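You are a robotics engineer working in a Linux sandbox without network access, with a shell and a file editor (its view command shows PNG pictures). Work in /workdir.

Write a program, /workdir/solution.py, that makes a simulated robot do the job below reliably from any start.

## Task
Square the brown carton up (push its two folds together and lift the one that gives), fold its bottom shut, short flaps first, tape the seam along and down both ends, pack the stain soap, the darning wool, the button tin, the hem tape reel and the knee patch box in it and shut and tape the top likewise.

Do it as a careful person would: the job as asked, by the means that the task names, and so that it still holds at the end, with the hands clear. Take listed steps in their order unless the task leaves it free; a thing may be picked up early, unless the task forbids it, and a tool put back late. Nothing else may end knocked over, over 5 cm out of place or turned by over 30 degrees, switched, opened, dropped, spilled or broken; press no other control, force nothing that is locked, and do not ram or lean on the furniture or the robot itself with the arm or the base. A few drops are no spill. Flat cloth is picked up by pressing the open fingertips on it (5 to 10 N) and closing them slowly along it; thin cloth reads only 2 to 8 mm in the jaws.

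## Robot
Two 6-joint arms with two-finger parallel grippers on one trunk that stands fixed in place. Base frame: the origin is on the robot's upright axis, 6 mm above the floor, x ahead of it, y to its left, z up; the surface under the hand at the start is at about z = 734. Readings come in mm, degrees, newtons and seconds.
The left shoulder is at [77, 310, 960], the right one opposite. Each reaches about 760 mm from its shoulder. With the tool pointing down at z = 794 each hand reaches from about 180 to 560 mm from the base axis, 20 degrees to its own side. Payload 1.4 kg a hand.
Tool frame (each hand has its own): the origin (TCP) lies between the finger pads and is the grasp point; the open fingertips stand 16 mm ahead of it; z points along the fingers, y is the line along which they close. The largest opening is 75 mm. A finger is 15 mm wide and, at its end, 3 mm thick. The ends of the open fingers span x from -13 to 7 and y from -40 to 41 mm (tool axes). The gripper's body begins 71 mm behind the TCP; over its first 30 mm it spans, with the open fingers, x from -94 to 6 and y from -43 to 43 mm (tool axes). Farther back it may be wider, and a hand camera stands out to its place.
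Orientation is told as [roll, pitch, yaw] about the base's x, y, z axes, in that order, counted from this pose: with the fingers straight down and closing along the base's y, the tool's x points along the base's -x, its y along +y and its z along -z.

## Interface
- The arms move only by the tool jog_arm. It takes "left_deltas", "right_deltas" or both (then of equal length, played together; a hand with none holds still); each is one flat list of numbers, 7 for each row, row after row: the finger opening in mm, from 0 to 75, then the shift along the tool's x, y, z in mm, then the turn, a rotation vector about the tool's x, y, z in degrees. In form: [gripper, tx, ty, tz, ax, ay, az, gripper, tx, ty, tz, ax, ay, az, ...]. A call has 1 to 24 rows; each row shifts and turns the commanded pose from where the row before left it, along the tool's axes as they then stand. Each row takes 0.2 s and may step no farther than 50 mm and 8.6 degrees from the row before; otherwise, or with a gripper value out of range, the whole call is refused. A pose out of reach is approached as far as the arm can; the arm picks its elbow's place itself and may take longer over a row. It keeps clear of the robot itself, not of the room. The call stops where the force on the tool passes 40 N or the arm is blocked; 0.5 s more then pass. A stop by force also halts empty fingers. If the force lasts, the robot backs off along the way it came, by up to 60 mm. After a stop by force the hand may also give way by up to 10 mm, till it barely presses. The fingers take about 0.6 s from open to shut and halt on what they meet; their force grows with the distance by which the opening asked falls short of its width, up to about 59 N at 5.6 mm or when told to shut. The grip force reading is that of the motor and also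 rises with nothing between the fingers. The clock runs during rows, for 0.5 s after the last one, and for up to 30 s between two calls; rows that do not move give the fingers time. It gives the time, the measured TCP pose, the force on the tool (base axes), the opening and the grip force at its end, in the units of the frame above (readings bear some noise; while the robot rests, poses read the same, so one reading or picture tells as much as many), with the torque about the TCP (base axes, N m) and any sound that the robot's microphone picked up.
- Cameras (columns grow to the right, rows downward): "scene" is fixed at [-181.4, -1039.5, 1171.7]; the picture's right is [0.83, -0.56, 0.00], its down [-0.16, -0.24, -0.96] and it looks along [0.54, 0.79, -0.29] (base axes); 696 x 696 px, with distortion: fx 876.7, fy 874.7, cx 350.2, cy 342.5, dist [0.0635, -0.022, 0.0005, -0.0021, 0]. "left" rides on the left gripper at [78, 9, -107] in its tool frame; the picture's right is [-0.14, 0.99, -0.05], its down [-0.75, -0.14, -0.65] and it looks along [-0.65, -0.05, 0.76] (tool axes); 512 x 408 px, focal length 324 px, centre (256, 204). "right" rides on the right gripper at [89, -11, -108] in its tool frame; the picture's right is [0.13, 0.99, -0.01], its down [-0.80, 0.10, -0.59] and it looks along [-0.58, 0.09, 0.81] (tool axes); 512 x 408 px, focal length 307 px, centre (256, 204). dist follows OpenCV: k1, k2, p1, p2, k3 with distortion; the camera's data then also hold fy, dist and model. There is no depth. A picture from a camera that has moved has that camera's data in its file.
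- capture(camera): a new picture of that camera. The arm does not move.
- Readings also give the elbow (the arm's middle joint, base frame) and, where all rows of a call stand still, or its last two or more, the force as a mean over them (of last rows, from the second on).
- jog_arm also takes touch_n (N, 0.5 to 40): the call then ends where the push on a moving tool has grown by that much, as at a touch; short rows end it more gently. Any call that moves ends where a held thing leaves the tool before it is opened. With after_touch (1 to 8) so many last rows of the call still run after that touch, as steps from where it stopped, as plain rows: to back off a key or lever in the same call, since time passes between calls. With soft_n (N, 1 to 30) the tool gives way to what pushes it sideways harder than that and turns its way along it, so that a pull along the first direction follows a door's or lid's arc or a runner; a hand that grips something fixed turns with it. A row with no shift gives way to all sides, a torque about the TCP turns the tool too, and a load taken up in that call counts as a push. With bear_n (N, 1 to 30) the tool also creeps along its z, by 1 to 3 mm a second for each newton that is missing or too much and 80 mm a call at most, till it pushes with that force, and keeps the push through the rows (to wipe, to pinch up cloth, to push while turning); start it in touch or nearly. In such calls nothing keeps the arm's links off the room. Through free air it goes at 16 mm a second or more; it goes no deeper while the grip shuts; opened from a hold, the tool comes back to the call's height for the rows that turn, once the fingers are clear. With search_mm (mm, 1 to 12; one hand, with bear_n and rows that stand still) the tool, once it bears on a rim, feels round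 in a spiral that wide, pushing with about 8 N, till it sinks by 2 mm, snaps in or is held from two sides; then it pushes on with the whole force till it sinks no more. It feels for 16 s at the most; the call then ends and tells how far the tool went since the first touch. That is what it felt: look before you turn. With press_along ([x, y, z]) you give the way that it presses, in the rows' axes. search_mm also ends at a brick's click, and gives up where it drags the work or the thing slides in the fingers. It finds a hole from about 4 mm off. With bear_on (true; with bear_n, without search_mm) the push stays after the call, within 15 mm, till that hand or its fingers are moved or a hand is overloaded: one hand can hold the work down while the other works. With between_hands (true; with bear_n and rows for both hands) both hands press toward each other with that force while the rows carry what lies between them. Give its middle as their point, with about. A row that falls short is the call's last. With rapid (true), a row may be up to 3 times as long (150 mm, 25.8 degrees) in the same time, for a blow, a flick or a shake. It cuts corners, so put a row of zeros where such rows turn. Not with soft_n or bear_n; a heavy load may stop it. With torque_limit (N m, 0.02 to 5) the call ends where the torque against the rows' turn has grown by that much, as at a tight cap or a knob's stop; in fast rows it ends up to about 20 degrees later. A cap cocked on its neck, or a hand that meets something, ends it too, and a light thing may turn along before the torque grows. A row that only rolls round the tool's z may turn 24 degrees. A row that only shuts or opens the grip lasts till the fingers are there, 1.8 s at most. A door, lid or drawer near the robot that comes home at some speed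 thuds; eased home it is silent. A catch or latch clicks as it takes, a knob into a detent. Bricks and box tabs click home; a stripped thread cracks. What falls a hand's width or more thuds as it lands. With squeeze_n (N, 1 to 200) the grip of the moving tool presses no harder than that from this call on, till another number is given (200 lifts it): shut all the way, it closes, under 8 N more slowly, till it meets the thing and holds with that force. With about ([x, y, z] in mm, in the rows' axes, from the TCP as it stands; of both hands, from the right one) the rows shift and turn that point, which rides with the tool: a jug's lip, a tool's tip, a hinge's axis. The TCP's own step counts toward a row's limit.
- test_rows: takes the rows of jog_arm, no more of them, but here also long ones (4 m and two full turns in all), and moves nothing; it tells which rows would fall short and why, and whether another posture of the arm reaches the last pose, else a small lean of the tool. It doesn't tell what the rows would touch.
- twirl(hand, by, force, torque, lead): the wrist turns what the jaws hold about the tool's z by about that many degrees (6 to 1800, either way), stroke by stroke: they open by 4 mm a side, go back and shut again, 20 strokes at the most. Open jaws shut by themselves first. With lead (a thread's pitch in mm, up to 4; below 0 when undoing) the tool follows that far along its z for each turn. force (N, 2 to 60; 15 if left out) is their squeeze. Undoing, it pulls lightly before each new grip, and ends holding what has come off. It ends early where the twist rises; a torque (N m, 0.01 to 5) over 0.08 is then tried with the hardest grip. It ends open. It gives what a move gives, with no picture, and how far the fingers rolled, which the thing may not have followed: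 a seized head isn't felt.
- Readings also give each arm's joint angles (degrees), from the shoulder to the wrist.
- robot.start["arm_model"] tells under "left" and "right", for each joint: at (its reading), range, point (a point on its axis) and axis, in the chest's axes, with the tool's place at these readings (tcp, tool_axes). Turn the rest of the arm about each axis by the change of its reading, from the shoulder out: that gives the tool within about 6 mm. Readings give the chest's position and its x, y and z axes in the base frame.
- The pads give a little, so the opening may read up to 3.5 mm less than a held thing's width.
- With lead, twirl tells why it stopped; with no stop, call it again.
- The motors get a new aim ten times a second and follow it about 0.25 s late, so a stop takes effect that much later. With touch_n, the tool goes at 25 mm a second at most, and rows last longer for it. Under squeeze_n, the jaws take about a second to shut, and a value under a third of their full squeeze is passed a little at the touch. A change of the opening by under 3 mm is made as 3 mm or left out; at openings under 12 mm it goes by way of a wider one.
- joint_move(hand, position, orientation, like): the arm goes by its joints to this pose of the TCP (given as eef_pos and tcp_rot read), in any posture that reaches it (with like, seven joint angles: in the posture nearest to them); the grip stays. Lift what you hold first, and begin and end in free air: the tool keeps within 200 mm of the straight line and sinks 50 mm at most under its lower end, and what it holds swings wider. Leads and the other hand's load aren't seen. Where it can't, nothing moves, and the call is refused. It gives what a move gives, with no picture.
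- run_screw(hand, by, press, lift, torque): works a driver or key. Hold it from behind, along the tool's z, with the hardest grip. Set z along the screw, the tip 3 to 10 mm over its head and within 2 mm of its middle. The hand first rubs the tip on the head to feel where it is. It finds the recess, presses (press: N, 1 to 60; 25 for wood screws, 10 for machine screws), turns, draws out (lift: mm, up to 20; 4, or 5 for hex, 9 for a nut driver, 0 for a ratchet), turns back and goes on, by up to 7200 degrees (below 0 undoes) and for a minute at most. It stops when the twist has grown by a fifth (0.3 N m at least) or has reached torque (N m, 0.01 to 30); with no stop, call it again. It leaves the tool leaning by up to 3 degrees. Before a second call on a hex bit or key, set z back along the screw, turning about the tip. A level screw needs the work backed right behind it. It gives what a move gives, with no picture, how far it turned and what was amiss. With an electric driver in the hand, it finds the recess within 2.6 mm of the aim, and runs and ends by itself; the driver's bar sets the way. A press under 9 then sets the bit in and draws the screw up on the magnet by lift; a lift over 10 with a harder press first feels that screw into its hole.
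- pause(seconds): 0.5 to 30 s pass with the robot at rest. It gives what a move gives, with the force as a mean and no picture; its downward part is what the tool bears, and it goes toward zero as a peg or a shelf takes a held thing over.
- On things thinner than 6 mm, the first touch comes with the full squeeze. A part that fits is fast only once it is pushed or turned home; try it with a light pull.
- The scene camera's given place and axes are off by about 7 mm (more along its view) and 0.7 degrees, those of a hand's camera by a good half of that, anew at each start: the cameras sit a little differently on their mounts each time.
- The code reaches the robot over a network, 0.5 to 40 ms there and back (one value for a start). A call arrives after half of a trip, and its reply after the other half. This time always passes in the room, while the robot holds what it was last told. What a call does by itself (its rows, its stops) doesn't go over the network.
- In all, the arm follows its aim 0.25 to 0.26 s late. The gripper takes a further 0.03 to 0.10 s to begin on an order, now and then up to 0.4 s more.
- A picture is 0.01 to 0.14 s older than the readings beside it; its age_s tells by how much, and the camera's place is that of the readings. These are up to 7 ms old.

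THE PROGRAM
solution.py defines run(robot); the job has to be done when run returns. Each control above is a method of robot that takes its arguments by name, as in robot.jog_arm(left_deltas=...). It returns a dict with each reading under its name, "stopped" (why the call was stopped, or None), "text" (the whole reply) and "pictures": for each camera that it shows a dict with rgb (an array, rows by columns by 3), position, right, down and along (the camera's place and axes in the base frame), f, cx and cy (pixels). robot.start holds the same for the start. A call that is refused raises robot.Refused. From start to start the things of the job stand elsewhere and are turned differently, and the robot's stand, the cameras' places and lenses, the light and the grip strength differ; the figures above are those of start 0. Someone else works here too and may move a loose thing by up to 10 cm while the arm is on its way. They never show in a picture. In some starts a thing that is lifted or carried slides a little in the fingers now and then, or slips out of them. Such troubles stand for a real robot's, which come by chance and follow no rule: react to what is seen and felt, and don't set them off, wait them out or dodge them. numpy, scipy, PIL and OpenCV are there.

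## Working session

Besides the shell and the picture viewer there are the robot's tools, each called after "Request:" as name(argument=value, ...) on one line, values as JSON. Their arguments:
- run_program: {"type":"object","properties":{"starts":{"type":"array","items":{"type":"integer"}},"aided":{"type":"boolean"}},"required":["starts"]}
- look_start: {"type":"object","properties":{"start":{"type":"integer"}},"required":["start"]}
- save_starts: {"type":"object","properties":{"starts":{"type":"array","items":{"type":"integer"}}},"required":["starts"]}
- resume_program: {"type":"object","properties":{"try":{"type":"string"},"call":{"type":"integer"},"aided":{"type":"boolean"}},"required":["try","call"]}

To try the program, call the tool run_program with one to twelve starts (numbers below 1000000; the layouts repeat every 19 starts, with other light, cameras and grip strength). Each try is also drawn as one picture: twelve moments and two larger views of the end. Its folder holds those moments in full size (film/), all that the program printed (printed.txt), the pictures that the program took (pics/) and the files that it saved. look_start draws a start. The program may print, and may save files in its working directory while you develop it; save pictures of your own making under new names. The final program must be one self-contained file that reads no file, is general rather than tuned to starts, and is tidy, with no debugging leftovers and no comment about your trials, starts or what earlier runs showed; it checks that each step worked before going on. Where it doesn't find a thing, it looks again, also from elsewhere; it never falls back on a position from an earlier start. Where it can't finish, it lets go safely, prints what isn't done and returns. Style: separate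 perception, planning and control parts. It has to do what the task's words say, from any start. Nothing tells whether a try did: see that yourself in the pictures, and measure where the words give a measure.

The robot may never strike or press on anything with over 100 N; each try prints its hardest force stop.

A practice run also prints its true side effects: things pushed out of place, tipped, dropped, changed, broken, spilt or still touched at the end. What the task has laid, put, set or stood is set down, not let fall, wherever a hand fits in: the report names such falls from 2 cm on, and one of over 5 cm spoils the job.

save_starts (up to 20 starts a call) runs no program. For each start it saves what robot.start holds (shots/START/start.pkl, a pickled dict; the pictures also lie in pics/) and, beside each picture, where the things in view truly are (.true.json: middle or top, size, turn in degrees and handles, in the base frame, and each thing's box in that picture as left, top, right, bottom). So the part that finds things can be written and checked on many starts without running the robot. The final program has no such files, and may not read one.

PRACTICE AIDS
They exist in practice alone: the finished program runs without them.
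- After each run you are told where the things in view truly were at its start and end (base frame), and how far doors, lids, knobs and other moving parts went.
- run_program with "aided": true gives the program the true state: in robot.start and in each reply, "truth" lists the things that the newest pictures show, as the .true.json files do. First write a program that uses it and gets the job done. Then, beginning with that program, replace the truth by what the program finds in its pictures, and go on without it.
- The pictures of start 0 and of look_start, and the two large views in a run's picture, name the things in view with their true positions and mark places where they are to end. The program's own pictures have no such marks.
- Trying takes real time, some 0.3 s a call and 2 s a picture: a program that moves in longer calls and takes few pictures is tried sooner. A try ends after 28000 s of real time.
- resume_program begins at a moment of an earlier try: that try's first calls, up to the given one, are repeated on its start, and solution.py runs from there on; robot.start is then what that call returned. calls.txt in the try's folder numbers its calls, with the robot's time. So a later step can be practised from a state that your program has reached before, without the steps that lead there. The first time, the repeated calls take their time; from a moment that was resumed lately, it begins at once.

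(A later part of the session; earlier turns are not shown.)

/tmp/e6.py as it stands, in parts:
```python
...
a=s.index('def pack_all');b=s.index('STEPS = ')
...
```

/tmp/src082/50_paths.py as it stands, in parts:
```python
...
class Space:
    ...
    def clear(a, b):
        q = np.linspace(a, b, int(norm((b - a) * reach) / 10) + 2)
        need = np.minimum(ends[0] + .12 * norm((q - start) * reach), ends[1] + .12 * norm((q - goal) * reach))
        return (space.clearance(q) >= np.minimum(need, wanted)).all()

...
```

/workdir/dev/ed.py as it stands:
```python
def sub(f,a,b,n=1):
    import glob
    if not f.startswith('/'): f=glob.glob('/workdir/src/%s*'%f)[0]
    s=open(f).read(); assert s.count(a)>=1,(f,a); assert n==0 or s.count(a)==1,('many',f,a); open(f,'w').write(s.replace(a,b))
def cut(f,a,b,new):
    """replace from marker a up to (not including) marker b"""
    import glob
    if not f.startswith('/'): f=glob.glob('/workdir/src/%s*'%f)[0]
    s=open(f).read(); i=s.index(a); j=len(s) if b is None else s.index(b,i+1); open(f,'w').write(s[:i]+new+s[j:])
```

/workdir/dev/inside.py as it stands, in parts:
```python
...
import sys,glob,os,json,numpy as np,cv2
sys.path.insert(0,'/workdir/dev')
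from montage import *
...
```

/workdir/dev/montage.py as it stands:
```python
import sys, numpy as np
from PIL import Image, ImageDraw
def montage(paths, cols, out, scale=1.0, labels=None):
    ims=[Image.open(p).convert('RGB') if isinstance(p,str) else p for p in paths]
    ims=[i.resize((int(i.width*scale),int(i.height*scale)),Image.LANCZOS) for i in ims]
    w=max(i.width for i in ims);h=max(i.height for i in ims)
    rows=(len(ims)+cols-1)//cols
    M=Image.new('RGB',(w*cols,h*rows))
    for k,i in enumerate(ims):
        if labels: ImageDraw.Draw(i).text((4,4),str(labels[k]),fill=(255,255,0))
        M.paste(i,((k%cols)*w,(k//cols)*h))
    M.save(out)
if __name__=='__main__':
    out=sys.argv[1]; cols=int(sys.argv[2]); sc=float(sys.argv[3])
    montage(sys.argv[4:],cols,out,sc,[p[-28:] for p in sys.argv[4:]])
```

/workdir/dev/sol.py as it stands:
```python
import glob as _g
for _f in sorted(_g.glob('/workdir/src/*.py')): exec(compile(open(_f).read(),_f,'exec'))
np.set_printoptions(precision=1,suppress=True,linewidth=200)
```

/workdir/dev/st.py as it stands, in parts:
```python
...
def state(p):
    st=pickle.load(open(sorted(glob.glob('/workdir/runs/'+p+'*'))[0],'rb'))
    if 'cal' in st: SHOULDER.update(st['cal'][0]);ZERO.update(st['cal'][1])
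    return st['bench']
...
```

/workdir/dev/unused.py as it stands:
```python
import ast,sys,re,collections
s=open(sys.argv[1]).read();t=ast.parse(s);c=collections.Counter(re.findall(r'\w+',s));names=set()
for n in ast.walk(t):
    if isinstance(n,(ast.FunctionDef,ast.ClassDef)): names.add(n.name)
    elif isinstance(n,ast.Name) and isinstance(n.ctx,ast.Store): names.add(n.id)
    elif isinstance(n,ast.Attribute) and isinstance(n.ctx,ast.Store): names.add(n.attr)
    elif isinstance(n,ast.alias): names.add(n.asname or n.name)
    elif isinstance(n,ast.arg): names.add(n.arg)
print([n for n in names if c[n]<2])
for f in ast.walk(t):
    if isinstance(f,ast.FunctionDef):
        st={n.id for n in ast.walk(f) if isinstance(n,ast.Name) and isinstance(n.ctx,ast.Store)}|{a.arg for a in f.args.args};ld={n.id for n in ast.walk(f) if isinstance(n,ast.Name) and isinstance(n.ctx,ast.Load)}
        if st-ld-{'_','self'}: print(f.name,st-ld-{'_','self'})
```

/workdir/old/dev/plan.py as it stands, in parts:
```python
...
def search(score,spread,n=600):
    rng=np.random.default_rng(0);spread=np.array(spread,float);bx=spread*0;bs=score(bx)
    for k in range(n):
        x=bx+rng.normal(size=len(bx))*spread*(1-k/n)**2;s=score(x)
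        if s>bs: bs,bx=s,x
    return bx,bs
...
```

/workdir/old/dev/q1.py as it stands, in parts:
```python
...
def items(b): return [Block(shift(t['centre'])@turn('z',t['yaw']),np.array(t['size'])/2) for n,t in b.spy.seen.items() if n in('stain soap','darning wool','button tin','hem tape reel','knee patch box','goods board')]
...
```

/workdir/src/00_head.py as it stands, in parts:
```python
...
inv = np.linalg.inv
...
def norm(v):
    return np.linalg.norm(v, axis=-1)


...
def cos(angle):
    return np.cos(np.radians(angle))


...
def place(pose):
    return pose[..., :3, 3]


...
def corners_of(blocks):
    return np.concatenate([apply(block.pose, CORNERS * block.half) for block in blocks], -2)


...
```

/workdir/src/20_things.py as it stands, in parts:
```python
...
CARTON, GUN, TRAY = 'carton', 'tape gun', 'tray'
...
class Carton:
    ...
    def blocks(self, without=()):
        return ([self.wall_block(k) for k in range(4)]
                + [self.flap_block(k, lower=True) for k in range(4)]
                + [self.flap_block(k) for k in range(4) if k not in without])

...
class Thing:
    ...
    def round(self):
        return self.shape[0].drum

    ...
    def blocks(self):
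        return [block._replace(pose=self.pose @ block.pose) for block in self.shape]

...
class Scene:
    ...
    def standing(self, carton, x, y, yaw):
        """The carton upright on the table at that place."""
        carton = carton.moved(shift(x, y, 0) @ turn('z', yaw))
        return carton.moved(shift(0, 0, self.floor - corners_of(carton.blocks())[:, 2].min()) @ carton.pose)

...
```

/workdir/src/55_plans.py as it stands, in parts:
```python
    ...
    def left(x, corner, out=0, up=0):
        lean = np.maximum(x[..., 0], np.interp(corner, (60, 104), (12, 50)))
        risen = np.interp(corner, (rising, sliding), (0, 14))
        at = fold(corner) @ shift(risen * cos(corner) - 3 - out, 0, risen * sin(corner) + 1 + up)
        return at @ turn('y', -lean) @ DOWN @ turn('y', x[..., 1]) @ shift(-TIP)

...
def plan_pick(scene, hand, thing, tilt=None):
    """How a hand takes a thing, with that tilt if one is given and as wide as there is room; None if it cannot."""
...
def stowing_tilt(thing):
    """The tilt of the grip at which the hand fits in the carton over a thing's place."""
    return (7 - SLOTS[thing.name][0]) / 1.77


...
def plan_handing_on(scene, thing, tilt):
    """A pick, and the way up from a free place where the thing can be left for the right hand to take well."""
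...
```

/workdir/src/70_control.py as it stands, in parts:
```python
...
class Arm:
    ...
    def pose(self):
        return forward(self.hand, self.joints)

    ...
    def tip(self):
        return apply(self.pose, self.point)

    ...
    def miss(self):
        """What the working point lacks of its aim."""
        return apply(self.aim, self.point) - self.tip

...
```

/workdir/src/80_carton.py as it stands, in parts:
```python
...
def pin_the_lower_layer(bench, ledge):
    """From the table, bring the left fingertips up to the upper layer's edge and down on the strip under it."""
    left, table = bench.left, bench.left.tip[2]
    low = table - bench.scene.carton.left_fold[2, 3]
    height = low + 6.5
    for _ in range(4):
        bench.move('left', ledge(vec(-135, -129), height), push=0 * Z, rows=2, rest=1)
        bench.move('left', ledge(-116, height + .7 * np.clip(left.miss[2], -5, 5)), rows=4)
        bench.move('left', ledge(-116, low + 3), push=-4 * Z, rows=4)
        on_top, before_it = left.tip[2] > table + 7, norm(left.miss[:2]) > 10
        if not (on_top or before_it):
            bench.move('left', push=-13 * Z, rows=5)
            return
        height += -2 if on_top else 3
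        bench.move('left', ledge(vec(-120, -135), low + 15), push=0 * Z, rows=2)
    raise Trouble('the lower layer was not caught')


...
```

```bash
cd /workdir && dev/show 115_start226 69 90 200; echo; dev/show 115_start228 72 92 200; python3 - <<'EOF'
import glob,re,os,numpy as np
for d in ('runs/116_start240','runs/123_start260','runs/123_start262'):
    L=[l.split() for l in open(d+'/calls.txt') if l[0].isdigit()]
    print(d,''.join(l[3][0] for l in L[66:135]))
# left tip drift in good lifts
for f in sorted(glob.glob('runs/*/log.txt')):
    if int(f[5:8])<100: continue
    T=open(f).read().split('\n');k=[i for i,l in enumerate(T) if re.search(r'lift_the:3[12] ',l)]
    for i in k:
        g=lambda l:np.array(list(map(int,re.search(r'L\[(-?\d+) (-?\d+) (-?\d+)\]',l).groups())))
        t=g(T[i]);o=[];rm=[]
        for l in T[i:i+40]:
            if 'pin_the_:18' in l: p=g(l)
            if re.search('lift_the:(37|44)',l):
                o.append(g(l)-p);rm.append(np.linalg.norm(list(map(int,re.findall(r'm\[(-?\d+) (-?\d+) (-?\d+)\]',l)[-1]))))
            if 'lift_the:49' in l: break
        if o:
            o=np.array(o);print(f[5:17],'pin',(p-t)[2],'dz',o[:,2].min(),o[:,2].max(),'dxy %d'%np.linalg.norm(o[:,:2],axis=1).max(),'rm %d'%max(rm),end=' | ')
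EOF
```

```text
69 lift_the:32 C[470 -343 756] y-82 t90 sq2 u[0 0 0 0] L[322 -297 748] m[1 -4 1] F[2 -3 -4] g0 R[387 -547 747] m[5 0 0] F[1 0 -1] g70
70 pin_the_:13 C[473 -344 756] y-83 t90 sq2 u[0 0 0 0] L[332 -295 748] m[-3 -5 8] F[-2 2 2] g0
71 pin_the_:14 C[476 -345 756] y-85 t90 sq2 u[0 0 0 0] L[339 -297 752] m[4 -2 8] F[0 1 1] g0
72 pin_the_:15 L[337 -295 746] m[6 -3 6] F[0 1 -3] g0
73 pin_the_:18 L[335 -296 747] m[7 -2 6] F[0 0 -12] g0
74 lift_the:36 C[480 -341 755] y-89 t90 sq2 u[0 0 0 0] R[388 -527 749] m[2 -7 3] F[0 0 2] g70
75 lift_the:37 C[485 -329 755] y-92 t90 sq2 u[0 0 0 0] L[337 -295 747] m[5 -3 6] F[0 -2 -11] g0 R[387 -509 747] m[3 -22 3] F[-1 2 2] g70
76 lift_the:44 C[486 -321 755] y-96 t90 sq2 u[0 0 0 0] L[336 -296 748] m[6 -2 5] F[0 -2 -12] g0 R[377 -495 753] m[14 -36 2] F[0 0 2] g70
78 lift_the:49 R[392 -514 751] m[-2 -17 1] F[-1 -2 2] g70
79 lift_the:50 L[338 -295 747] m[5 -3 5] F[0 1 0] g0
80 lift_the:51 R[395 -548 757] m[-2 -5 1] F[0 0 4] g70
81 lift_the:52 L[323 -301 778] m[-2 0 1] F[-1 2 2] g0
82 back_off:70 R[392 -526 824] m[-3 1 -2] F[0 0 0] g70
83 go:48 R[341 -432 993] m[0 -1 -1] F[0 0 -1] g73
84 go:48 L[315 -94 984] m[0 1 0] F[1 -1 -2] g75
86 == find_carton C[480 -320 751] y-96 t89 sq2 u[0 0 0 0] 
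      true C[485 -320 755] y-96 t90 sq2 u[0 0 0 0]
MARK 86 open_the_carton
87 go:48 R[365 -473 798] m[1 0 1] F[0 0 0] g70
89 go:48 L[340 -250 774] m[1 0 0] F[0 0 0] g0

72 lift_the:32 C[519 -210 739] y-72 t90 sq2 u[0 0 0 0] L[364 -191 730] m[2 -3 2] F[1 -1 -3] g0 R[477 -425 732] m[1 2 -4] F[0 0 -3] g70
73 pin_the_:13 L[367 -190 730] m[6 -2 6] F[3 -3 -3] g0
74 pin_the_:14 C[524 -209 739] y-75 t90 sq2 u[0 0 0 0] L[380 -184 731] m[5 -3 9] F[1 -1 -1] g0
75 pin_the_:15 L[379 -185 730] m[7 -2 3] F[2 -1 -5] g0
76 pin_the_:18 L[376 -187 729] m[9 0 4] F[2 -1 -14] g0
77 lift_the:36 C[524 -205 739] y-76 t90 sq2 u[0 0 0 0] R[471 -406 734] m[3 -6 -1] F[0 0 1] g70
78 lift_the:37 C[528 -186 739] y-82 t90 sq2 u[0 0 0 0] L[377 -187 729] m[9 -1 4] F[2 -3 -13] g0 R[465 -379 735] m[8 -30 -2] F[-1 0 2] g70
79 lift_the:44 C[528 -182 739] y-84 t90 sq2 u[0 0 0 0] L[376 -188 729] m[10 0 3] F[2 -4 -13] g0 R[458 -373 742] m[15 -35 -5] F[0 -1 2] g70
81 lift_the:49 C[529 -182 739] y-84 t90 sq2 u[0 0 0 0] R[472 -392 734] m[1 -17 -1] F[0 -3 2] g70
82 lift_the:50 L[379 -185 729] m[6 -3 4] F[1 -1 -2] g0
83 lift_the:51 R[483 -429 738] m[-3 0 0] F[-1 0 -1] g70
84 lift_the:52 L[364 -194 762] m[1 0 0] F[1 -1 -1] g0
85 back_off:70 R[468 -434 812] m[1 2 0] F[0 1 0] g70
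86 go:48 R[381 -316 961] m[0 1 -1] F[0 0 0] g74
88 go:48 C[528 -182 739] y-84 t90 sq2 u[0 0 0 0] L[394 27 974] m[1 1 0] F[0 0 0] g75
90 == find_carton C[523 -182 735] y-84 t89 sq2 u[0 0 0 0] 
      true C[528 -182 739] y-84 t90 sq2 u[0 0 0 0]
MARK 90 open_the_carton
91 go:48 C[529 -182 740] y-84 t90 sq2 u[0 0 0 0] R[442 -355 781] m[1 0 0] F[0 0 -1] g70
runs/116_start240 jjccjjjjjjjjpjjjjjjjjccjjjccjjjjjjjjjjjjjjpjjjjjjjccjjccjjccjjjjjjjjj
runs/123_start260 jjccjjjjjjjjjjjjjjpjjjjjjjccjjccjjjjjjjjjjjjjjjjjjjjjccjjjccjjjjjjjjj
runs/123_start262 jjjccjjjjjjjjjjjjjjpjjjjjjjccjjjccjjjjjjjjjjjjjjpjjjjjjjccjjccjjjjjjj
100_start153 pin 3 dz 0 0 dxy 1 rm 6 | 100_start159 pin 3 dz 0 0 dxy 2 rm 13 | 100_start163 pin 3 dz 0 0 dxy 1 rm 6 | 100_start166 pin 3 dz -1 0 dxy 2 rm 6 | 100_start167 pin 4 dz -1 0 dxy 4 rm 7 | 100_start171 pin 2 dz 0 1 dxy 2 rm 24 | 100_start174 pin 3 dz -1 0 dxy 1 rm 21 | 100_start176 pin 3 dz -1 0 dxy 1 rm 4 | 101_start172 pin 4 dz -1 -1 dxy 1 rm 6 | 101_start178 pin 3 dz 0 0 dxy 1 rm 14 | 101_start182 pin 3 dz -1 0 dxy 1 rm 7 | 101_start185 pin 2 dz 0 0 dxy 1 rm 7 | 101_start186 pin 4 dz -2 -1 dxy 1 rm 6 | 101_start190 pin 2 dz 0 0 dxy 2 rm 22 | 101_start193 pin 3 dz 0 1 dxy 2 rm 7 | 101_start195 pin 3 dz 0 0 dxy 1 rm 5 | 102_start196 pin 4 dz 0 0 dxy 2 rm 7 | 102_start197 pin 3 dz -1 0 dxy 1 rm 4 | 102_start198 pin 3 dz 0 0 dxy 1 rm 15 | 102_start199 pin 2 dz -1 0 dxy 5 rm 19 | 102_start200 pin 1 dz 0 0 dxy 3 rm 11 | 102_start201 pin 4 dz -1 -1 dxy 1 rm 7 | 102_start202 pin 1 dz 1 1 dxy 5 rm 21 | 102_start203 pin 1 dz 0 1 dxy 1 rm 25 | 110_start206 pin 2 dz 1 1 dxy 1 rm 24 | 110_start209 pin 2 dz 0 1 dxy 3 rm 21 | 110_start212 pin 4 dz -1 -1 dxy 2 rm 14 | 113_start214 pin 2 dz 0 0 dxy 1 rm 3 | 113_start215 pin 4 dz -1 -1 dxy 1 rm 5 | 113_start216 pin 3 dz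 0 0 dxy 2 rm 8 | 113_start217 pin 3 dz -1 0 dxy 1 rm 9 | 113_start218 pin 2 dz 0 0 dxy 1 rm 21 | 113_start219 pin 2 dz 0 0 dxy 3 rm 21 | 113_start220 pin 2 dz 0 1 dxy 1 rm 7 | 113_start221 pin 2 dz -1 0 dxy 3 rm 9 | 113_start222 pin 0 dz 0 1 dxy 1 rm 9 | 113_start223 pin 3 dz -1 0 dxy 2 rm 8 | 113_start224 pin 3 dz 0 0 dxy 2 rm 17 | 113_start225 pin 1 dz 1 2 dxy 1 rm 26 | 115_start215 pin 3 dz -1 0 dxy 1 rm 17 | 115_start217 pin 2 dz 0 1 dxy 1 rm 9 | 115_start223 pin 3 dz -1 -1 dxy 5 rm 10 | 115_start226 pin -1 dz 0 1 dxy 2 rm 38 | 115_start226 pin 2 dz 0 1 dxy 1 rm 6 | 115_start227 pin 2 dz -1 0 dxy 3 rm 16 | 115_start228 pin -1 dz 0 0 dxy 1 rm 38 | 115_start228 pin 3 dz -1 0 dxy 1 rm 9 | 115_start229 pin 3 dz 0 0 dxy 0 rm 7 | 115_start230 pin 2 dz 1 2 dxy 1 rm 8 | 115_start231 pin 4 dz -1 0 dxy 2 rm 6 | 115_start232 pin 2 dz -1 0 dxy 1 rm 7 | 115_start233 pin 3 dz -1 0 dxy 1 rm 4 | 115_start234 pin 3 dz 0 0 dxy 3 rm 15 | 122_start235 pin 2 dz 0 0 dxy 1 rm 17 | 122_start241 pin 1 dz 1 1 dxy 2 rm 14 | 122_start247 pin 2 dz 0 0 dxy 1 rm 18 | 122_start248 pin 4 dz -1 0 dxy 1 rm 6 | 122_start249 pin 3 dz -1 0 dxy 1 rm 5 | 122_start250 pin 3 dz 0 0 dxy 1 rm 6 | 122_start251 pin 2 dz 0 0 dxy 2 rm 5 | 122_start252 pin 4 dz 0 0 dxy 1 rm 15 | 122_start253 pin 3 dz -1 0 dxy 1 rm 7 | 122_start254 pin 3 dz -1 0 dxy 1 rm 5 | 
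```

```bash
cd /workdir && python3 - <<'EOF'
import glob,re,os,numpy as np,collections
c=collections.Counter();tries=collections.Counter()
for f in sorted(glob.glob('runs/*/log.txt')):
    if int(f[5:8])<74: continue
    T=open(f).read().split('\n');k=[i for i,l in enumerate(T) if re.search(r'lift_the:3[12] ',l)]
    for i in k:
        g=lambda l:np.array(list(map(int,re.search(r'L\[(-?\d+) (-?\d+) (-?\d+)\]',l).groups())))
        t=g(T[i]);a=[];b=None
        for l in T[i:i+30]:
            if 'pin_the_:14' in l: h=(g(l)-t)[2]
            if 'pin_the_:15' in l: a.append((int(h),int((g(l)-t)[2])))
            if 'pin_the_:18' in l: b=int((g(l)-t)[2]);break
        if a:
            c[(a[-1][1],b)]+=1;tries[len(a)]+=1
            if len(a)>1 or a[-1][1]<2: print(f[5:17],a,b)
print(sorted(c.items(),key=str),tries)
EOF
grep -n "def open_the_carton" -A12 src/80_carton.py; grep -n "def until" -A16 src/75_bench.py;  grep -n "def attempt" -A22 src/75_bench.py; grep -n "def back_off" -A22 src/75_bench.py
```

```text
075_start75/ [(6, 1)] 0
076_start113 [(10, 11), (3, 3)] 2
077_start125 [(11, 11), (5, 4)] 5
081_start134 [(13, 13), (4, 4)] 4
081_start136 [(11, 11), (4, 3)] 2
081_start138 [(11, 11), (4, 3)] 3
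100_start153 [(11, 11), (5, 3)] 3
100_start163 [(11, 11), (3, 3)] 3
100_start166 [(12, 11), (3, 4)] 3
100_start176 [(12, 11), (5, 3)] 3
101_start172 [(12, 11), (4, 4)] 4
101_start182 [(14, 11), (4, 3)] 3
102_start201 [(10, 11), (4, 3)] 4
113_start217 [(11, 10), (5, 3)] 3
113_start220 [(11, 10), (3, 3)] 2
115_start217 [(13, 10), (5, 2)] 2
115_start226 [(4, -2)] -1
115_start226 [(11, 11), (3, 3)] 2
115_start228 [(1, 0)] -1
115_start228 [(13, 10), (4, 4)] 3
115_start230 [(12, 11), (4, 3)] 2
115_start233 [(11, 10), (4, 3)] 3
122_start249 [(12, 11), (4, 3)] 3
122_start252 [(11, 11), (4, 4)] 4
[((-2, -1), 1), ((0, -1), 1), ((1, 0), 1), ((2, 0), 2), ((2, 1), 5), ((2, 2), 7), ((2, 3), 3), ((3, 1), 3), ((3, 2), 22), ((3, 3), 27), ((3, 4), 7), ((3, 5), 2), ((4, 1), 1), ((4, 2), 6), ((4, 3), 8), ((4, 4), 8), ((4, 5), 1), ((5, 2), 1), ((5, 3), 1)] Counter({1: 86, 2: 21})
102:def open_the_carton(bench):
103-    act = lift_the_fold if bench.scene.carton.corner < 14 else push_the_folds_together
104-    act(bench)
105-
106-
107-def stand_the_carton_up(bench):
108-    way_in, poses, stood = plan_standing(bench.scene)
109-    bench.approach(stood, right=(way_in[0], 60))
110-    bench.move('right', np.r_[way_in[1:], poses[:1]], rest=1)
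111-    bench.pinch('right')
112-    bench.move('right', poses[1:], rows=3)
113-    bench.unpinch('right', 40)
114-    bench.scene.carton = stood
191:    def until(self, done, act, *details, tries=3):
192-        """Repeat a move till the carton is seen to be as wanted."""
193-        for _ in range(tries):
194-            if not done(self.scene.carton):
195-                self.attempt(act, *details)
196-        if not done(self.scene.carton):
197-            raise Trouble(f"could not {act.__name__.replace('_', ' ')}")
180:    def attempt(self, act, *details):
181-        """Try a move on the carton and look at what came of it; tells whether the move ran to its end."""
182-        ended = False
183-        try:
184-            self.pursue(act, *details)
185-            ended = True
186-        except Trouble as trouble:
187-            print(f'Setback: {trouble}.')
188-        self.watch()
189-        return ended
190-
191-    def until(self, done, act, *details, tries=3):
192-        """Repeat a move till the carton is seen to be as wanted."""
193-        for _ in range(tries):
194-            if not done(self.scene.carton):
195-                self.attempt(act, *details)
196-        if not done(self.scene.carton):
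197-            raise Trouble(f"could not {act.__name__.replace('_', ' ')}")
53:    def back_off(self, hands=HANDS):
54-        """Stop pushing, let go of what is only pinched and draw the hands out of whatever they are in."""
55-        self.at_work = HANDS
56-        for hand in hands:
57-            arm = self.arms[hand]
58-            arm.point, pressing = TIP, arm.push[2] < -12
59-            if arm.emptied:
60-                self.scene.things[arm.held.name] = self.scene.resting(arm.load)
61-                arm.held, arm.weight = None, 0
62-            if norm(arm.miss) > 12:
63-                arm.restart_aim()
64-            with suppress(Trouble):
65-                if arm.pinching or arm.push.any():
66-                    self.move(hand, opening=min(arm.gap + 27, 75) if arm.pinching else None, push=0 * Z, rows=4)
67-                arm.pinching = False
68-                if self.space(hand).clearance(arm.joints) < 10:
69-                    direction = Z if arm.held or pressing else unit(.3 * Z - axis(arm.aim, 'z'))
70-                    self.move(hand, way_out(self.space(hand), arm.aim, direction, (20, 20, 20))[1:], pace=14)
71-        self.at_work = ()
72-
73-    def survey(self):
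74-        """Look at the table from many postures, to calibrate the arms and to find everything."""
75-        views = []
```

```bash
cd /workdir && python3 - <<'EOF'
import sys
sys.path.insert(0,'/workdir/dev')
from ed import *
sub('80',"""        on_top, before_it = left.tip[2] > table + 7, norm(left.miss[:2]) > 10
""","""        on_top, before_it = left.tip[2] > table + 7, left.tip[2] < table + 1 or norm(left.miss[:2]) > 10
""")
EOF
cat dev/st.py; cat dev/dryall; grep -n "sideways\|upturned" src/*.py; ls runs/115_start226/s_* | tr '\n' ' '; grep -n "MARK" runs/115_start226/log.txt | head -40 | tr '\n' ' '; sed -n 247,277p src/55_plans.py; sed -n 451,465p src/55_plans.py; grep -n "def slide_the_carton" -A14 src/80_carton.py; nproc
```

```text
from sol import *
import sol,lab,pickle,glob
from lab import I,cs
np.set_printoptions(precision=1,suppress=True,linewidth=170)
def state(p):
    st=pickle.load(open(sorted(glob.glob('/workdir/runs/'+p+'*'))[0],'rb'))
    if 'cal' in st: SHOULDER.update(st['cal'][0]);ZERO.update(st['cal'][1])
    return st['bench']
def dry(k,n=0):
    fs=sorted(glob.glob('/workdir/view/dry/%d_*.pkl'%k),key=lambda f:int(f.split('_')[-1][:-4]));return [s for s in (pickle.load(open(f,'rb')) for f in fs) if s][n]
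#!/bin/bash
# dev/dryall [first]: dry runs of 19 starts; prints only what is not plain OK
cd /workdir; a=${1:-0}; (dev/py dev/lab.py $(seq $a $((a+9))) > /tmp/o1 2>&1 &  dev/py dev/lab.py $(seq $((a+10)) $((a+18))) > /tmp/o2 2>&1; wait)
cat /tmp/o1 /tmp/o2 | sed 's/The carton is packed and sealed./OK/; s/Setback: //g; s/no posture was found to/NP/g; s/real.*cpu [0-9]*//' > /tmp/o3
echo "plain OK: $(grep -c "\['OK'\]" /tmp/o3)"; grep -E '^[0-9]+ END' /tmp/o3 | grep -v "\['OK'\]" | cut -c1-300; grep Error /tmp/o3 | sort | uniq -c
src/20_things.py:172:        self.sideways = 425, min(tray_side - 150, -212), -85
src/20_things.py:173:        self.upturned = 445, line, -13
src/55_plans.py:163:    stood = scene.standing(carton, *scene.sideways)
src/55_plans.py:363:    carton, (x, y, yaw) = scene.carton, scene.upturned
src/55_plans.py:463:    return settle(score, (20, 20, 5), (475, scene.upturned[1], 175), 'tape the carton', -15)
src/90_job.py:30:            bring_to(bench, *scene.sideways)
src/90_job.py:33:            bring_to(bench, *scene.sideways)
src/90_job.py:72:            bring_to(bench, *scene.sideways)
src/90_job.py:79:    bring_to(bench, *scene.sideways)
runs/115_start226/s_0002.pkl runs/115_start226/s_0063.pkl runs/115_start226/s_0086.pkl runs/115_start226/s_0119.pkl runs/115_start226/s_0149.pkl runs/115_start226/s_0165.pkl runs/115_start226/s_0191.pkl runs/115_start226/s_0217.pkl runs/115_start226/s_0229.pkl runs/115_start226/s_0242.pkl runs/115_start226/s_0255.pkl runs/115_start226/s_0269.pkl runs/115_start226/s_0286.pkl runs/115_start226/s_0311.pkl runs/115_start226/s_0398.pkl runs/115_start226/s_0431.pkl runs/115_start226/s_0444.pkl runs/115_start226/s_0465.pkl runs/115_start226/s_0495.pkl runs/115_start226/s_0514.pkl runs/115_start226/s_0544.pkl runs/115_start226/s_0563.pkl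 runs/115_start226/s_0591.pkl runs/115_start226/s_0610.pkl runs/115_start226/s_0637.pkl runs/115_start226/s_0656.pkl runs/115_start226/s_0683.pkl runs/115_start226/s_0702.pkl runs/115_start226/s_0729.pkl runs/115_start226/s_0748.pkl 1:MARK 2 step sim 2 real 1 47:MARK 63 step sim 118 real 163 48:MARK 63 open_the_carton sim 118 real 163 70:MARK 86 open_the_carton sim 181 real 211 101:MARK 119 open_the_carton sim 241 real 270 131:MARK 149 stand_the_carton_up sim 300 real 332 145:MARK 165 step sim 349 real 383 146:MARK 165 fold_a_short_flap sim 349 real 383 170:MARK 191 fold_a_short_flap sim 398 real 435 194:MARK 217 crease_a_short_flap sim 447 real 486 205:MARK 229 crease_a_short_flap sim 475 real 513 216:MARK 242 slide_the_carton sim 505 real 540 229:MARK 255 break_a_long_crease sim 532 real 568 242:MARK 269 break_a_long_crease sim 565 real 603 257:MARK 286 fold_the_long_flaps sim 611 real 648 280:MARK 311 step sim 664 real 691 281:MARK 311 tape_the_seam sim 664 real 691 384:MARK 398 step sim 817 real 892 385:MARK 398 turn_the_carton_over sim 817 real 892 415:MARK 431 step sim 893 real 968 416:MARK 431 slide_the_carton sim 893 real 968 428:MARK 444 stain soap sim 919 real 994 450:MARK 465 stain soap sim 964 real 1037 487:MARK 495 stain soap sim 1023 real 1081 509:MARK 514 stain soap sim 1058 real 1112 546:MARK 544 stain soap sim 1115 real 1155 568:MARK 563 stain soap sim 1149 real 1185 602:MARK 591 stain soap sim 1204 real 1226 624:MARK 610 stain soap sim 1236 real 1255 658:MARK 637 stain soap sim 1289 real 1295 680:MARK 656 stain soap sim 1323 real 1327 714:MARK 683 stain soap sim 1375 real 1365 736:MARK 702 stain soap sim 1408 real 1394 770:MARK 729 stain soap sim 1460 real 1433 792:MARK 748 stain soap sim 1493 real 1462 def plan_slide(scene, x, y, yaw):
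    """Way in, and way of the right hand that slides the standing carton by a long flap to a place and heading."""
    carton, start = scene.carton, place(scene.carton.pose)
    least = wrap(yaw - heading(carton.pose), 180)
    s = np.linspace(0, 1, 9)

    def option(k, by):
        space = room(scene, 'right', 40, BUT_TIPS).besides(carton.blocks([k]))
        course = shift(start + s[:, None] * (vec(x, y, start[2]) - start)) @ turn('z', by * s) @ shift(-start)

        def pinch(p, out=0):
            bent, free = (carton.flap(k, carton.upper[k] + bend) @ shift(p[..., 0], 0, 50 + out)
                          for bend in (p[..., 2], p[..., 2] * (1 - out / 35)))
            at = shift(place(free) - place(bent)) @ bent
            return at @ turn('y', 180 + p[..., 1]) @ turn('z', 180 * (p[..., 3] > 0)) @ shift(-TIP)

        def score(p):
            on_the_way = joint_room(inverse('right', course[::2] @ pinch(p[:, None], 35 * s[::2]**4))).min(1) - 3
            cost = np.abs(p[:, :2]).sum(1) * .03 + .02 * p[:, 2]**2 + over(np.abs(p[:, 0]), 70) + abs(by) / 40
            return np.minimum(space.least(pinch(p), pinch(p, 35)), on_the_way) - cost

        p, best = best_of(score, (30, 25, 4, 1), rounds=5)
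        return best, np.array([pinch(p, 35), pinch(p)]), course @ pinch(p), carton.moved(course[-1] @ carton.pose)

    turns = (least, least - 180 * np.sign(least)) if abs(least) > 60 else (least,)
    best, *plan = max((option(k, by) for k in LONG for by in turns), key=lambda found: found[0])
    if best < -10:
        raise Trouble('no posture was found to slide the carton')
    return plan


def plan_taping_place(scene):
    """Place and heading of the carton at which the gun gets all along the seam."""
    tray = scene.things[TRAY].blocks()

    def score(x):
        spot = shift(x[:, 0], x[:, 1], scene.carton.pose[2, 3])
        cartons = [scene.carton.moved(spot @ shift(short * X) @ turn('z', x[:, 2] + astray))
                   for short, astray in ((0, 0), (0, -2), (0, 2), (-18, 0))]
        foot = corners_of(cartons[0].blocks()[:4]) * (1 - Z) + scene.floor * Z
        ease = np.min([taping_ease(scene, carton.lid, flat_skew(carton)) for carton in cartons], 0)
        return ease - over(30, block_distance(foot, tray).min(1)) - over(np.abs(x[:, 1] + 165), 30) * .1

    return settle(score, (20, 20, 5), (475, scene.upturned[1], 175), 'tape the carton', -15)


118:def slide_the_carton(bench, x, y, yaw):
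119-    way_in, poses, slid = plan_slide(bench.scene, x, y, yaw)
120-    bench.approach(slid, right=(way_in[0], 40))
121-    bench.move('right', way_in[1], pace=8)
122-    bench.pinch('right')
123-    bench.move('right', poses[1:], pace=12, rest=2)
124-    bench.unpinch('right', 40)
125-    bench.move('right', poses[-1] @ inv(way_in[1]) @ way_in[0])
126-
127-
128-def fold_a_short_flap(bench, k):
129-    """Bend it in a pinch, then press it on, always downward, so that the carton does not slide."""
130-    carton, right = bench.scene.carton, bench.right
131-    tool, first = plan_fold(bench.scene, k), min(carton.upper[k], PINCHED_TO)
132-
2
```

```bash
cd /workdir && cat > /tmp/h1.py <<'EOF'
from st import *
import sys,re
seen=set()
bo=sol.best_of;log=[]
def spy(*a,**k):
    r=bo(*a,**k)
    if k.get('count')==1000: log.append(round(float(r[1])))
    return r
sol.best_of=spy
for d in sorted(glob.glob('/workdir/runs/1[12][235]_start*'),reverse=True):
    s=int(d.split('start')[1])
    if s%19 in seen or not glob.glob(d+'/log.txt'): continue
    m=re.search(r'MARK (\d+) stain soap',open(d+'/log.txt').read())
    if not m or not glob.glob(d+'/s_%04d*'%int(m[1])): continue
    seen.add(s%19)
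    if len(seen)%2!=int(sys.argv[1]): continue
    sc=state(d.split('runs/')[1]+'/s_%04d'%int(m[1]))['scene'];sc.picked_at=defaultdict(list)
    side=corners_of(sc.things[TRAY].blocks())[:,1].min();o='%2d side %4d gun %d'%(s%19,side,sc.things[GUN].pose[1,3]);last=None
    for gap in (150,200,235):
        y=min(side-gap,-212)
        if y==last: continue
        last=y;az=np.degrees(np.arcsin((y+310)/362))
        sc.carton=sc.standing(sc.carton,77+362*cos(az),y,-100.7+az)
        th=sc.things['stain soap'];p=plan_pick(sc,'right',th,stowing_tilt(th));log.clear()
        o+=' | y%d %s'%(y,'none' if not p else 'strained' if p.strained else 'direct')
        try:
            pk,way=plan_handing_on(sc,th,stowing_tilt(th));t=way[0]@inv(pk.grip);o+=' %d,%d %s %s'%(*place(t)[:2],'tray' if t[2,3]-sc.floor>16.5 else 'table',log)
        except Trouble as e: o+=' FAIL %s'%log
    print(o,flush=True)
EOF
time (dev/py /tmp/h1.py 0 > /tmp/a0 2>&1 & dev/py /tmp/h1.py 1 > /tmp/a1 2>&1; wait); cat /tmp/a0 /tmp/a1 | sort -k3 -n
```

```text
18 side -117 gun -660 | y-267 strained 391,72 tray [10, 10] | y-317 strained 391,72 tray [10, 10] | y-352 strained 393,76 tray [10, 10]
14 side  -98 gun -636 | y-248 direct 414,5 tray [10, 10] | y-298 direct 413,1 tray [10, 10] | y-333 direct 411,5 tray [10, 10]
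 3 side  -83 gun -626 | y-233 strained 350,155 table [6, 6] | y-283 strained 538,-103 table [4, 8] | y-318 strained 444,-115 table [10, 10]
 2 side  -56 gun -589 | y-212 none 449,46 tray [10, 10] | y-256 none 449,45 tray [10, 10] | y-291 none 449,34 tray [10, 10]
17 side  -56 gun -630 | y-212 none 349,175 table [-4, -5] | y-256 none 350,-78 table [8, 10] | y-291 none 379,-77 table [10, 10]
11 side  -33 gun -582 | y-212 none 514,-23 table [5, 6] | y-233 none 492,-37 table [9, 10] | y-268 none 484,-60 table [10, 10]
 1 side  -22 gun -614 | y-212 none 424,34 tray [10, 10] | y-222 none 424,34 tray [10, 10] | y-257 none 425,40 tray [10, 10]
 9 side  -20 gun -561 | y-212 none 353,-2 table [10, 10] | y-220 none 380,-13 table [10, 10] | y-255 none 404,-19 table [10, 10]
 0 side    3 gun -553 | y-212 none 387,-19 table [5, 8] | y-231 none 375,-30 table [10, 10]
 7 side    4 gun -528 | y-212 none 359,-32 tray [8, 9] | y-230 none 358,-38 table [10, 10]
16 side   19 gun -532 | y-212 strained 353,-16 table [8, 10] | y-215 strained 368,-14 table [9, 10]
10 side   21 gun -534 | y-212 none 351,-22 table [10, 10] | y-213 none 350,-21 table [10, 10]
12 side   39 gun -547 | y-212 strained 404,5 table [10, 10]
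13 side   40 gun -520 | y-212 none 369,5 table [10, 10]
 5 side   44 gun -505 | y-212 none 351,10 table [10, 10]
 6 side   48 gun -449 | y-212 none 361,10 table [10, 10]
 8 side   70 gun -460 | y-212 none 353,15 table [10, 10]
 4 side   77 gun -471 | y-212 none 350,49 table [10, 10]
15 side   95 gun -476 | y-212 none 379,44 table [10, 10]
real	0m24.384s
user	0m41.984s
sys	0m0.723s
```

```bash
cd /workdir && grep -n "before_it =" src/80_carton.py && python3 - <<'EOF'
import sys
sys.path.insert(0,'/workdir/dev')
from ed import *
sub('20',"""        self.sideways = 425, min(tray_side - 150, -212), -85
""","""        roomy = np.clip(tray_side - 205, -265, -212)        # leaves a strip of table to hand the goods on
        self.sideways = 425, min(tray_side - 150, roomy), -85
""")
EOF
time dev/dryall 19
```

```text
16:        on_top, before_it = left.tip[2] > table + 7, left.tip[2] < table + 1 or norm(left.miss[:2]) > 10
plain OK: 19
real	6m13.585s
user	11m5.379s
sys	0m1.527s
```

```bash
cd /workdir && dev/build && awk 'length>120' solution.py | wc -l && python3 dev/unused.py solution.py && diff old/solution_123.py solution.py; cp solution.py old/solution_124.py; rm -rf old/src124; cp -r src old/src124
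python3 - <<'EOF'
import sys,glob,os
sys.path.insert(0,'/workdir/dev')
from montage import *
d='/workdir/runs/123_start259'
L=[l.split() for l in open(d+'/calls.txt') if l[0].isdigit()]
cap=[int(l[0]) for l in L if l[3]=='capture']
fs=sorted(glob.glob(d+'/pics/*.png'),key=lambda f:int(os.path.basename(f).split('_')[0]))[3:]
sel=[(c,f) for c,f in zip(cap,fs) if 638<c<735][:15]
montage([Image.open(f).rotate(180).resize((320,255)) for c,f in sel],5,'/workdir/view/a.png',1,[c for c,f in sel])
EOF
```

```text
0
[]
456c456,457
<         self.sideways = 425, min(tray_side - 150, -212), -85
---
>         roomy = np.clip(tray_side - 205, -265, -212)        # leaves a strip of table to hand the goods on
>         self.sideways = 425, min(tray_side - 150, roomy), -85
2180c2181
<         on_top, before_it = left.tip[2] > table + 7, norm(left.miss[:2]) > 10
---
>         on_top, before_it = left.tip[2] > table + 7, left.tip[2] < table + 1 or norm(left.miss[:2]) > 10
```

View /workdir/view/a.png

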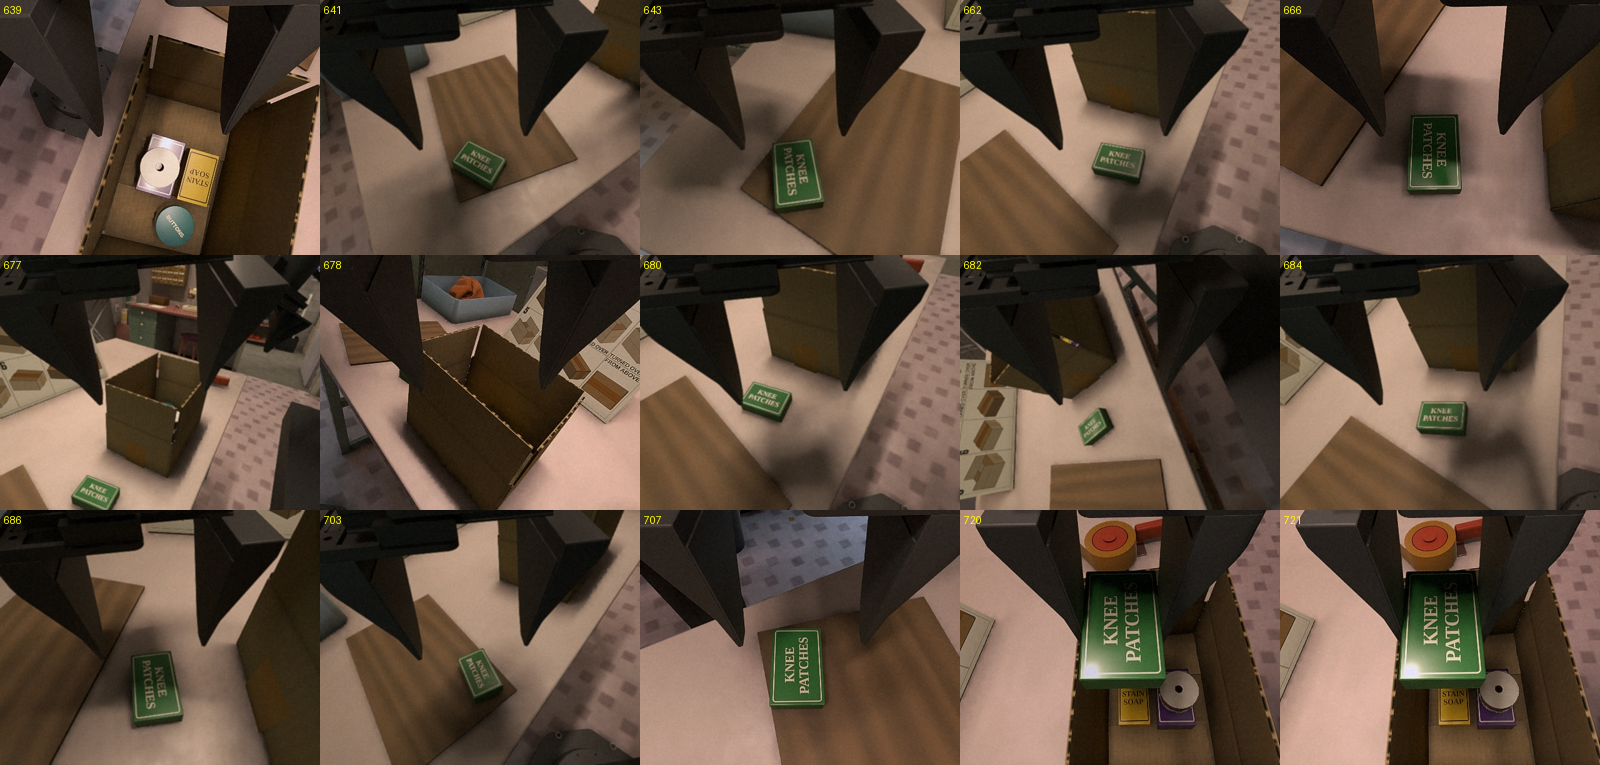

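Request:
run_program(starts=[267,268,269,270,271,272,273,277,280,281,283,284])

```text
start 267: the program ran to its end; ended at 1867 s after 887 calls; force stops 0; side effects: none; picture: runs/125_start267/film.png
truly, at the start (base frame, mm): stain soap middle [466.0, 32.0, 756.0], turned -96.0 degrees; brown carton inside top [409.0, -153.0, 815.0], turned -117.0 degrees; darning wool middle [561.0, 55.0, 762.0], turned 8.0 degrees; button tin middle [335.0, 49.0, 756.0], turned 97.0 degrees; hem tape reel middle [454.0, 135.0, 756.0], turned -34.0 degrees; knee patch box middle [373.0, 132.0, 753.0], turned -39.0 degrees; brown carton back bottom flap middle [302.0, -267.0, 747.0], turned to 0.0 degrees (shut 90.0, open 0.0); brown carton front bottom flap middle [370.0, -133.0, 738.0], turned to 0.0 degrees (shut 90.0, open 0.0); brown carton left bottom flap middle [389.0, -104.0, 744.0], turned to 0.0 degrees (shut 90.0, open 0.0); brown carton right bottom flap middle [290.0, -300.0, 740.0], turned to -0.0 degrees (shut 90.0, open 0.0); brown carton back wall middle [381.0, -307.0, 747.0], turned to 178.0 degrees (shut 90.0, open 0.0); brown carton left wall middle [465.0, -142.0, 744.0], turned to 2.0 degrees (shut 90.0, open 0.0); brown carton right wall middle [365.0, -339.0, 740.0], turned to 2.0 degrees (shut 90.0, open 0.0); brown carton back top flap middle [460.0, -348.0, 747.0], turned to 0.0 degrees (shut 90.0, open 0.0); brown carton front top flap middle [528.0, -214.0, 738.0], turned to 0.0 degrees (shut 90.0, open 0.0); brown carton left top flap middle [541.0, -181.0, 744.0], turned to 0.0 degrees (shut 90.0, open 0.0)
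truly, at the end (base frame, mm): brown carton middle [471.0, -87.0, 788.0], turned 1.0 degrees; brown carton left top flap middle [401.0, -163.0, 835.0], turned to 90.2 degrees (shut 90.0, open 0.0); brown carton back top flap middle [478.0, -203.0, 839.0], turned to 90.3 degrees (shut 90.0, open 0.0); brown carton left wall middle [363.0, -165.0, 788.0], turned to 87.6 degrees (shut 90.0, open 0.0); brown carton back wall middle [479.0, -241.0, 788.0], turned to 92.4 degrees (shut 90.0, open 0.0); red tape gun middle [402.0, -596.0, 765.0], turned -1.0 degrees; brown carton front top flap middle [471.0, -126.0, 839.0], turned to 90.3 degrees (shut 90.0, open 0.0); brown carton back bottom flap middle [478.0, -203.0, 738.0], turned to 90.0 degrees (shut 90.0, open 0.0)
truly, parts that move: brown carton back bottom flap turns from 90 (shut) to 0 (open) degrees: 0 at the start, -10.4 to 90.4 on the way, 90 at the end; brown carton front bottom flap turns from 90 (shut) to 0 (open) degrees: 0 at the start, -4.6 to 90.4 on the way, 90 at the end; brown carton left bottom flap turns from 90 (shut) to 0 (open) degrees: 0 at the start, -1.2 to 152.9 on the way, 89.7 at the end; brown carton right bottom flap turns from 90 (shut) to 0 (open) degrees: -0 at the start, -0.8 to 152.4 on the way, 89.7 at the end; brown carton back wall turns from 90 (shut) to 0 (open) degrees: 178 at the start, 45 to 178 on the way, 92.4 at the end; brown carton left wall turns from 90 (shut) to 0 (open) degrees: 2 at the start, 2 to 135 on the way, 87.6 at the end; brown carton right wall turns from 90 (shut) to 0 (open) degrees: 2 at the start, 2 to 135 on the way, 87.6 at the end; brown carton back top flap turns from 90 (shut) to 0 (open) degrees: 0 at the start, -1.6 to 90.3 on the way, 90.3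 at the end
The carton is packed and sealed.

start 268: the program ran to its end; ended at 1823 s after 879 calls; force stops 0; side effects: none; picture: runs/125_start268/film.png
truly, at the start (base frame, mm): stain soap middle [464.0, 35.0, 764.0], turned -59.0 degrees; brown carton inside top [449.0, -172.0, 823.0], turned -104.0 degrees; darning wool middle [369.0, 96.0, 770.0], turned -112.0 degrees; button tin middle [374.0, 11.0, 764.0], turned 32.0 degrees; hem tape reel middle [453.0, 136.0, 764.0], turned 9.0 degrees; knee patch box middle [564.0, 79.0, 761.0], turned -171.0 degrees; brown carton left bottom flap middle [418.0, -128.0, 752.0], turned to 0.0 degrees (shut 90.0, open 0.0); brown carton front bottom flap middle [406.0, -162.0, 746.0], turned to 0.0 degrees (shut 90.0, open 0.0); brown carton back bottom flap middle [370.0, -307.0, 755.0], turned to 0.0 degrees (shut 90.0, open 0.0); brown carton left wall middle [500.0, -148.0, 752.0], turned to 2.0 degrees (shut 90.0, open 0.0); brown carton right bottom flap middle [366.0, -342.0, 749.0], turned to -0.0 degrees (shut 90.0, open 0.0); brown carton back wall middle [457.0, -328.0, 755.0], turned to 178.0 degrees (shut 90.0, open 0.0); brown carton right wall middle [448.0, -362.0, 749.0], turned to 2.0 degrees (shut 90.0, open 0.0); brown carton left top flap middle [583.0, -168.0, 752.0], turned to 0.0 degrees (shut 90.0, open 0.0); goods board middle [472.0, 73.0, 747.0], turned -75.0 degrees; brown carton back top flap middle [543.0, -349.0, 755.0], turned to 0.0 degrees (shut 90.0, open 0.0)
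truly, at the end (base frame, mm): brown carton middle [486.0, -259.0, 797.0], turned 178.0 degrees; brown carton right top flap middle [411.0, -178.0, 843.0], turned to 90.4 degrees (shut 90.0, open 0.0); brown carton front top flap middle [487.0, -221.0, 847.0], turned to 90.3 degrees (shut 90.0, open 0.0); brown carton right wall middle [373.0, -178.0, 797.0], turned to 87.5 degrees (shut 90.0, open 0.0); red tape gun middle [421.0, -586.0, 773.0], turned -1.0 degrees; brown carton back top flap middle [483.0, -143.0, 847.0], turned to 90.3 degrees (shut 90.0, open 0.0); brown carton front bottom flap middle [487.0, -221.0, 746.0], turned to 90.0 degrees (shut 90.0, open 0.0); goods board middle [472.0, 78.0, 747.0], turned -76.0 degrees
truly, parts that move: brown carton left bottom flap turns from 90 (shut) to 0 (open) degrees: 0 at the start, -0.6 to 152.3 on the way, 89.7 at the end; brown carton front bottom flap turns from 90 (shut) to 0 (open) degrees: 0 at the start, -3.3 to 90.4 on the way, 90 at the end; brown carton back bottom flap turns from 90 (shut) to 0 (open) degrees: 0 at the start, -13.8 to 90.4 on the way, 90 at the end; brown carton left wall turns from 90 (shut) to 0 (open) degrees: 2 at the start, 2 to 135 on the way, 87.5 at the end; brown carton right bottom flap turns from 90 (shut) to 0 (open) degrees: -0 at the start, -1.1 to 152.1 on the way, 89.7 at the end; brown carton back wall turns from 90 (shut) to 0 (open) degrees: 178 at the start, 45 to 178 on the way, 92.5 at the end; brown carton right wall turns from 90 (shut) to 0 (open) degrees: 2 at the start, 2 to 135 on the way, 87.5 at the end; brown carton left top flap turns from 90 (shut) to 0 (open) degrees: 0 at the start, -3.5 to 147.8 on the way, 90.1 at the end
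The carton is packed and sealed.

start 269: the program ran to its end; ended at 1896 s after 902 calls; force stops 0; side effects: none; picture: runs/125_start269/film.png
truly, at the start (base frame, mm): stain soap middle [578.0, 30.0, 758.0], turned 43.0 degrees; brown carton inside top [375.0, -216.0, 817.0], turned -99.0 degrees; darning wool middle [480.0, -8.0, 764.0], turned 47.0 degrees; button tin middle [387.0, -15.0, 758.0], turned -169.0 degrees; hem tape reel middle [507.0, 75.0, 758.0], turned 131.0 degrees; knee patch box middle [390.0, 68.0, 755.0], turned -131.0 degrees; brown carton back bottom flap middle [307.0, -356.0, 749.0], turned to 0.0 degrees (shut 90.0, open 0.0); brown carton front bottom flap middle [332.0, -209.0, 740.0], turned to 0.0 degrees (shut 90.0, open 0.0); brown carton back wall middle [395.0, -371.0, 749.0], turned to 178.0 degrees (shut 90.0, open 0.0); brown carton left bottom flap middle [341.0, -175.0, 747.0], turned to 0.0 degrees (shut 90.0, open 0.0); brown carton right bottom flap middle [305.0, -392.0, 743.0], turned to -0.0 degrees (shut 90.0, open 0.0); brown carton left wall middle [425.0, -188.0, 747.0], turned to 2.0 degrees (shut 90.0, open 0.0); brown carton right wall middle [389.0, -406.0, 743.0], turned to 2.0 degrees (shut 90.0, open 0.0); brown carton back top flap middle [483.0, -385.0, 749.0], turned to 0.0 degrees (shut 90.0, open 0.0); brown carton front top flap middle [507.0, -237.0, 740.0], turned to 0.0 degrees (shut 90.0, open 0.0); brown carton left top flap middle [509.0, -202.0, 747.0], turned to 0.0 degrees (shut 90.0, open 0.0)
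truly, at the end (base frame, mm): brown carton middle [494.0, -108.0, 791.0], turned -2.0 degrees; brown carton left top flap middle [421.0, -181.0, 838.0], turned to 90.0 degrees (shut 90.0, open 0.0); brown carton back top flap middle [497.0, -223.0, 841.0], turned to 90.3 degrees (shut 90.0, open 0.0); brown carton left wall middle [383.0, -181.0, 791.0], turned to 87.4 degrees (shut 90.0, open 0.0); brown carton back wall middle [496.0, -261.0, 791.0], turned to 92.6 degrees (shut 90.0, open 0.0); red tape gun middle [365.0, -620.0, 767.0], turned -2.0 degrees; brown carton front top flap middle [493.0, -146.0, 841.0], turned to 90.3 degrees (shut 90.0, open 0.0); brown carton back bottom flap middle [497.0, -223.0, 740.0], turned to 90.0 degrees (shut 90.0, open 0.0)
truly, parts that move: brown carton back bottom flap turns from 90 (shut) to 0 (open) degrees: 0 at the start, -19.9 to 90.3 on the way, 90 at the end; brown carton front bottom flap turns from 90 (shut) to 0 (open) degrees: 0 at the start, -3.7 to 90.4 on the way, 90 at the end; brown carton back wall turns from 90 (shut) to 0 (open) degrees: 178 at the start, 45 to 178 on the way, 92.6 at the end; brown carton left bottom flap turns from 90 (shut) to 0 (open) degrees: 0 at the start, -4.2 to 150.7 on the way, 89.7 at the end; brown carton right bottom flap turns from 90 (shut) to 0 (open) degrees: -0 at the start, -0 to 151.7 on the way, 89.7 at the end; brown carton left wall turns from 90 (shut) to 0 (open) degrees: 2 at the start, 2 to 135 on the way, 87.4 at the end; brown carton right wall turns from 90 (shut) to 0 (open) degrees: 2 at the start, 2 to 135 on the way, 87.4 at the end; brown carton back top flap turns from 90 (shut) to 0 (open) degrees: 0 at the start, -1.5 to 90.3 on the way, 90.3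 at the end
The carton is packed and sealed.

start 270: the program ran to its end; ended at 1843 s after 886 calls; force stops 0; side effects: none; picture: runs/125_start270/film.png
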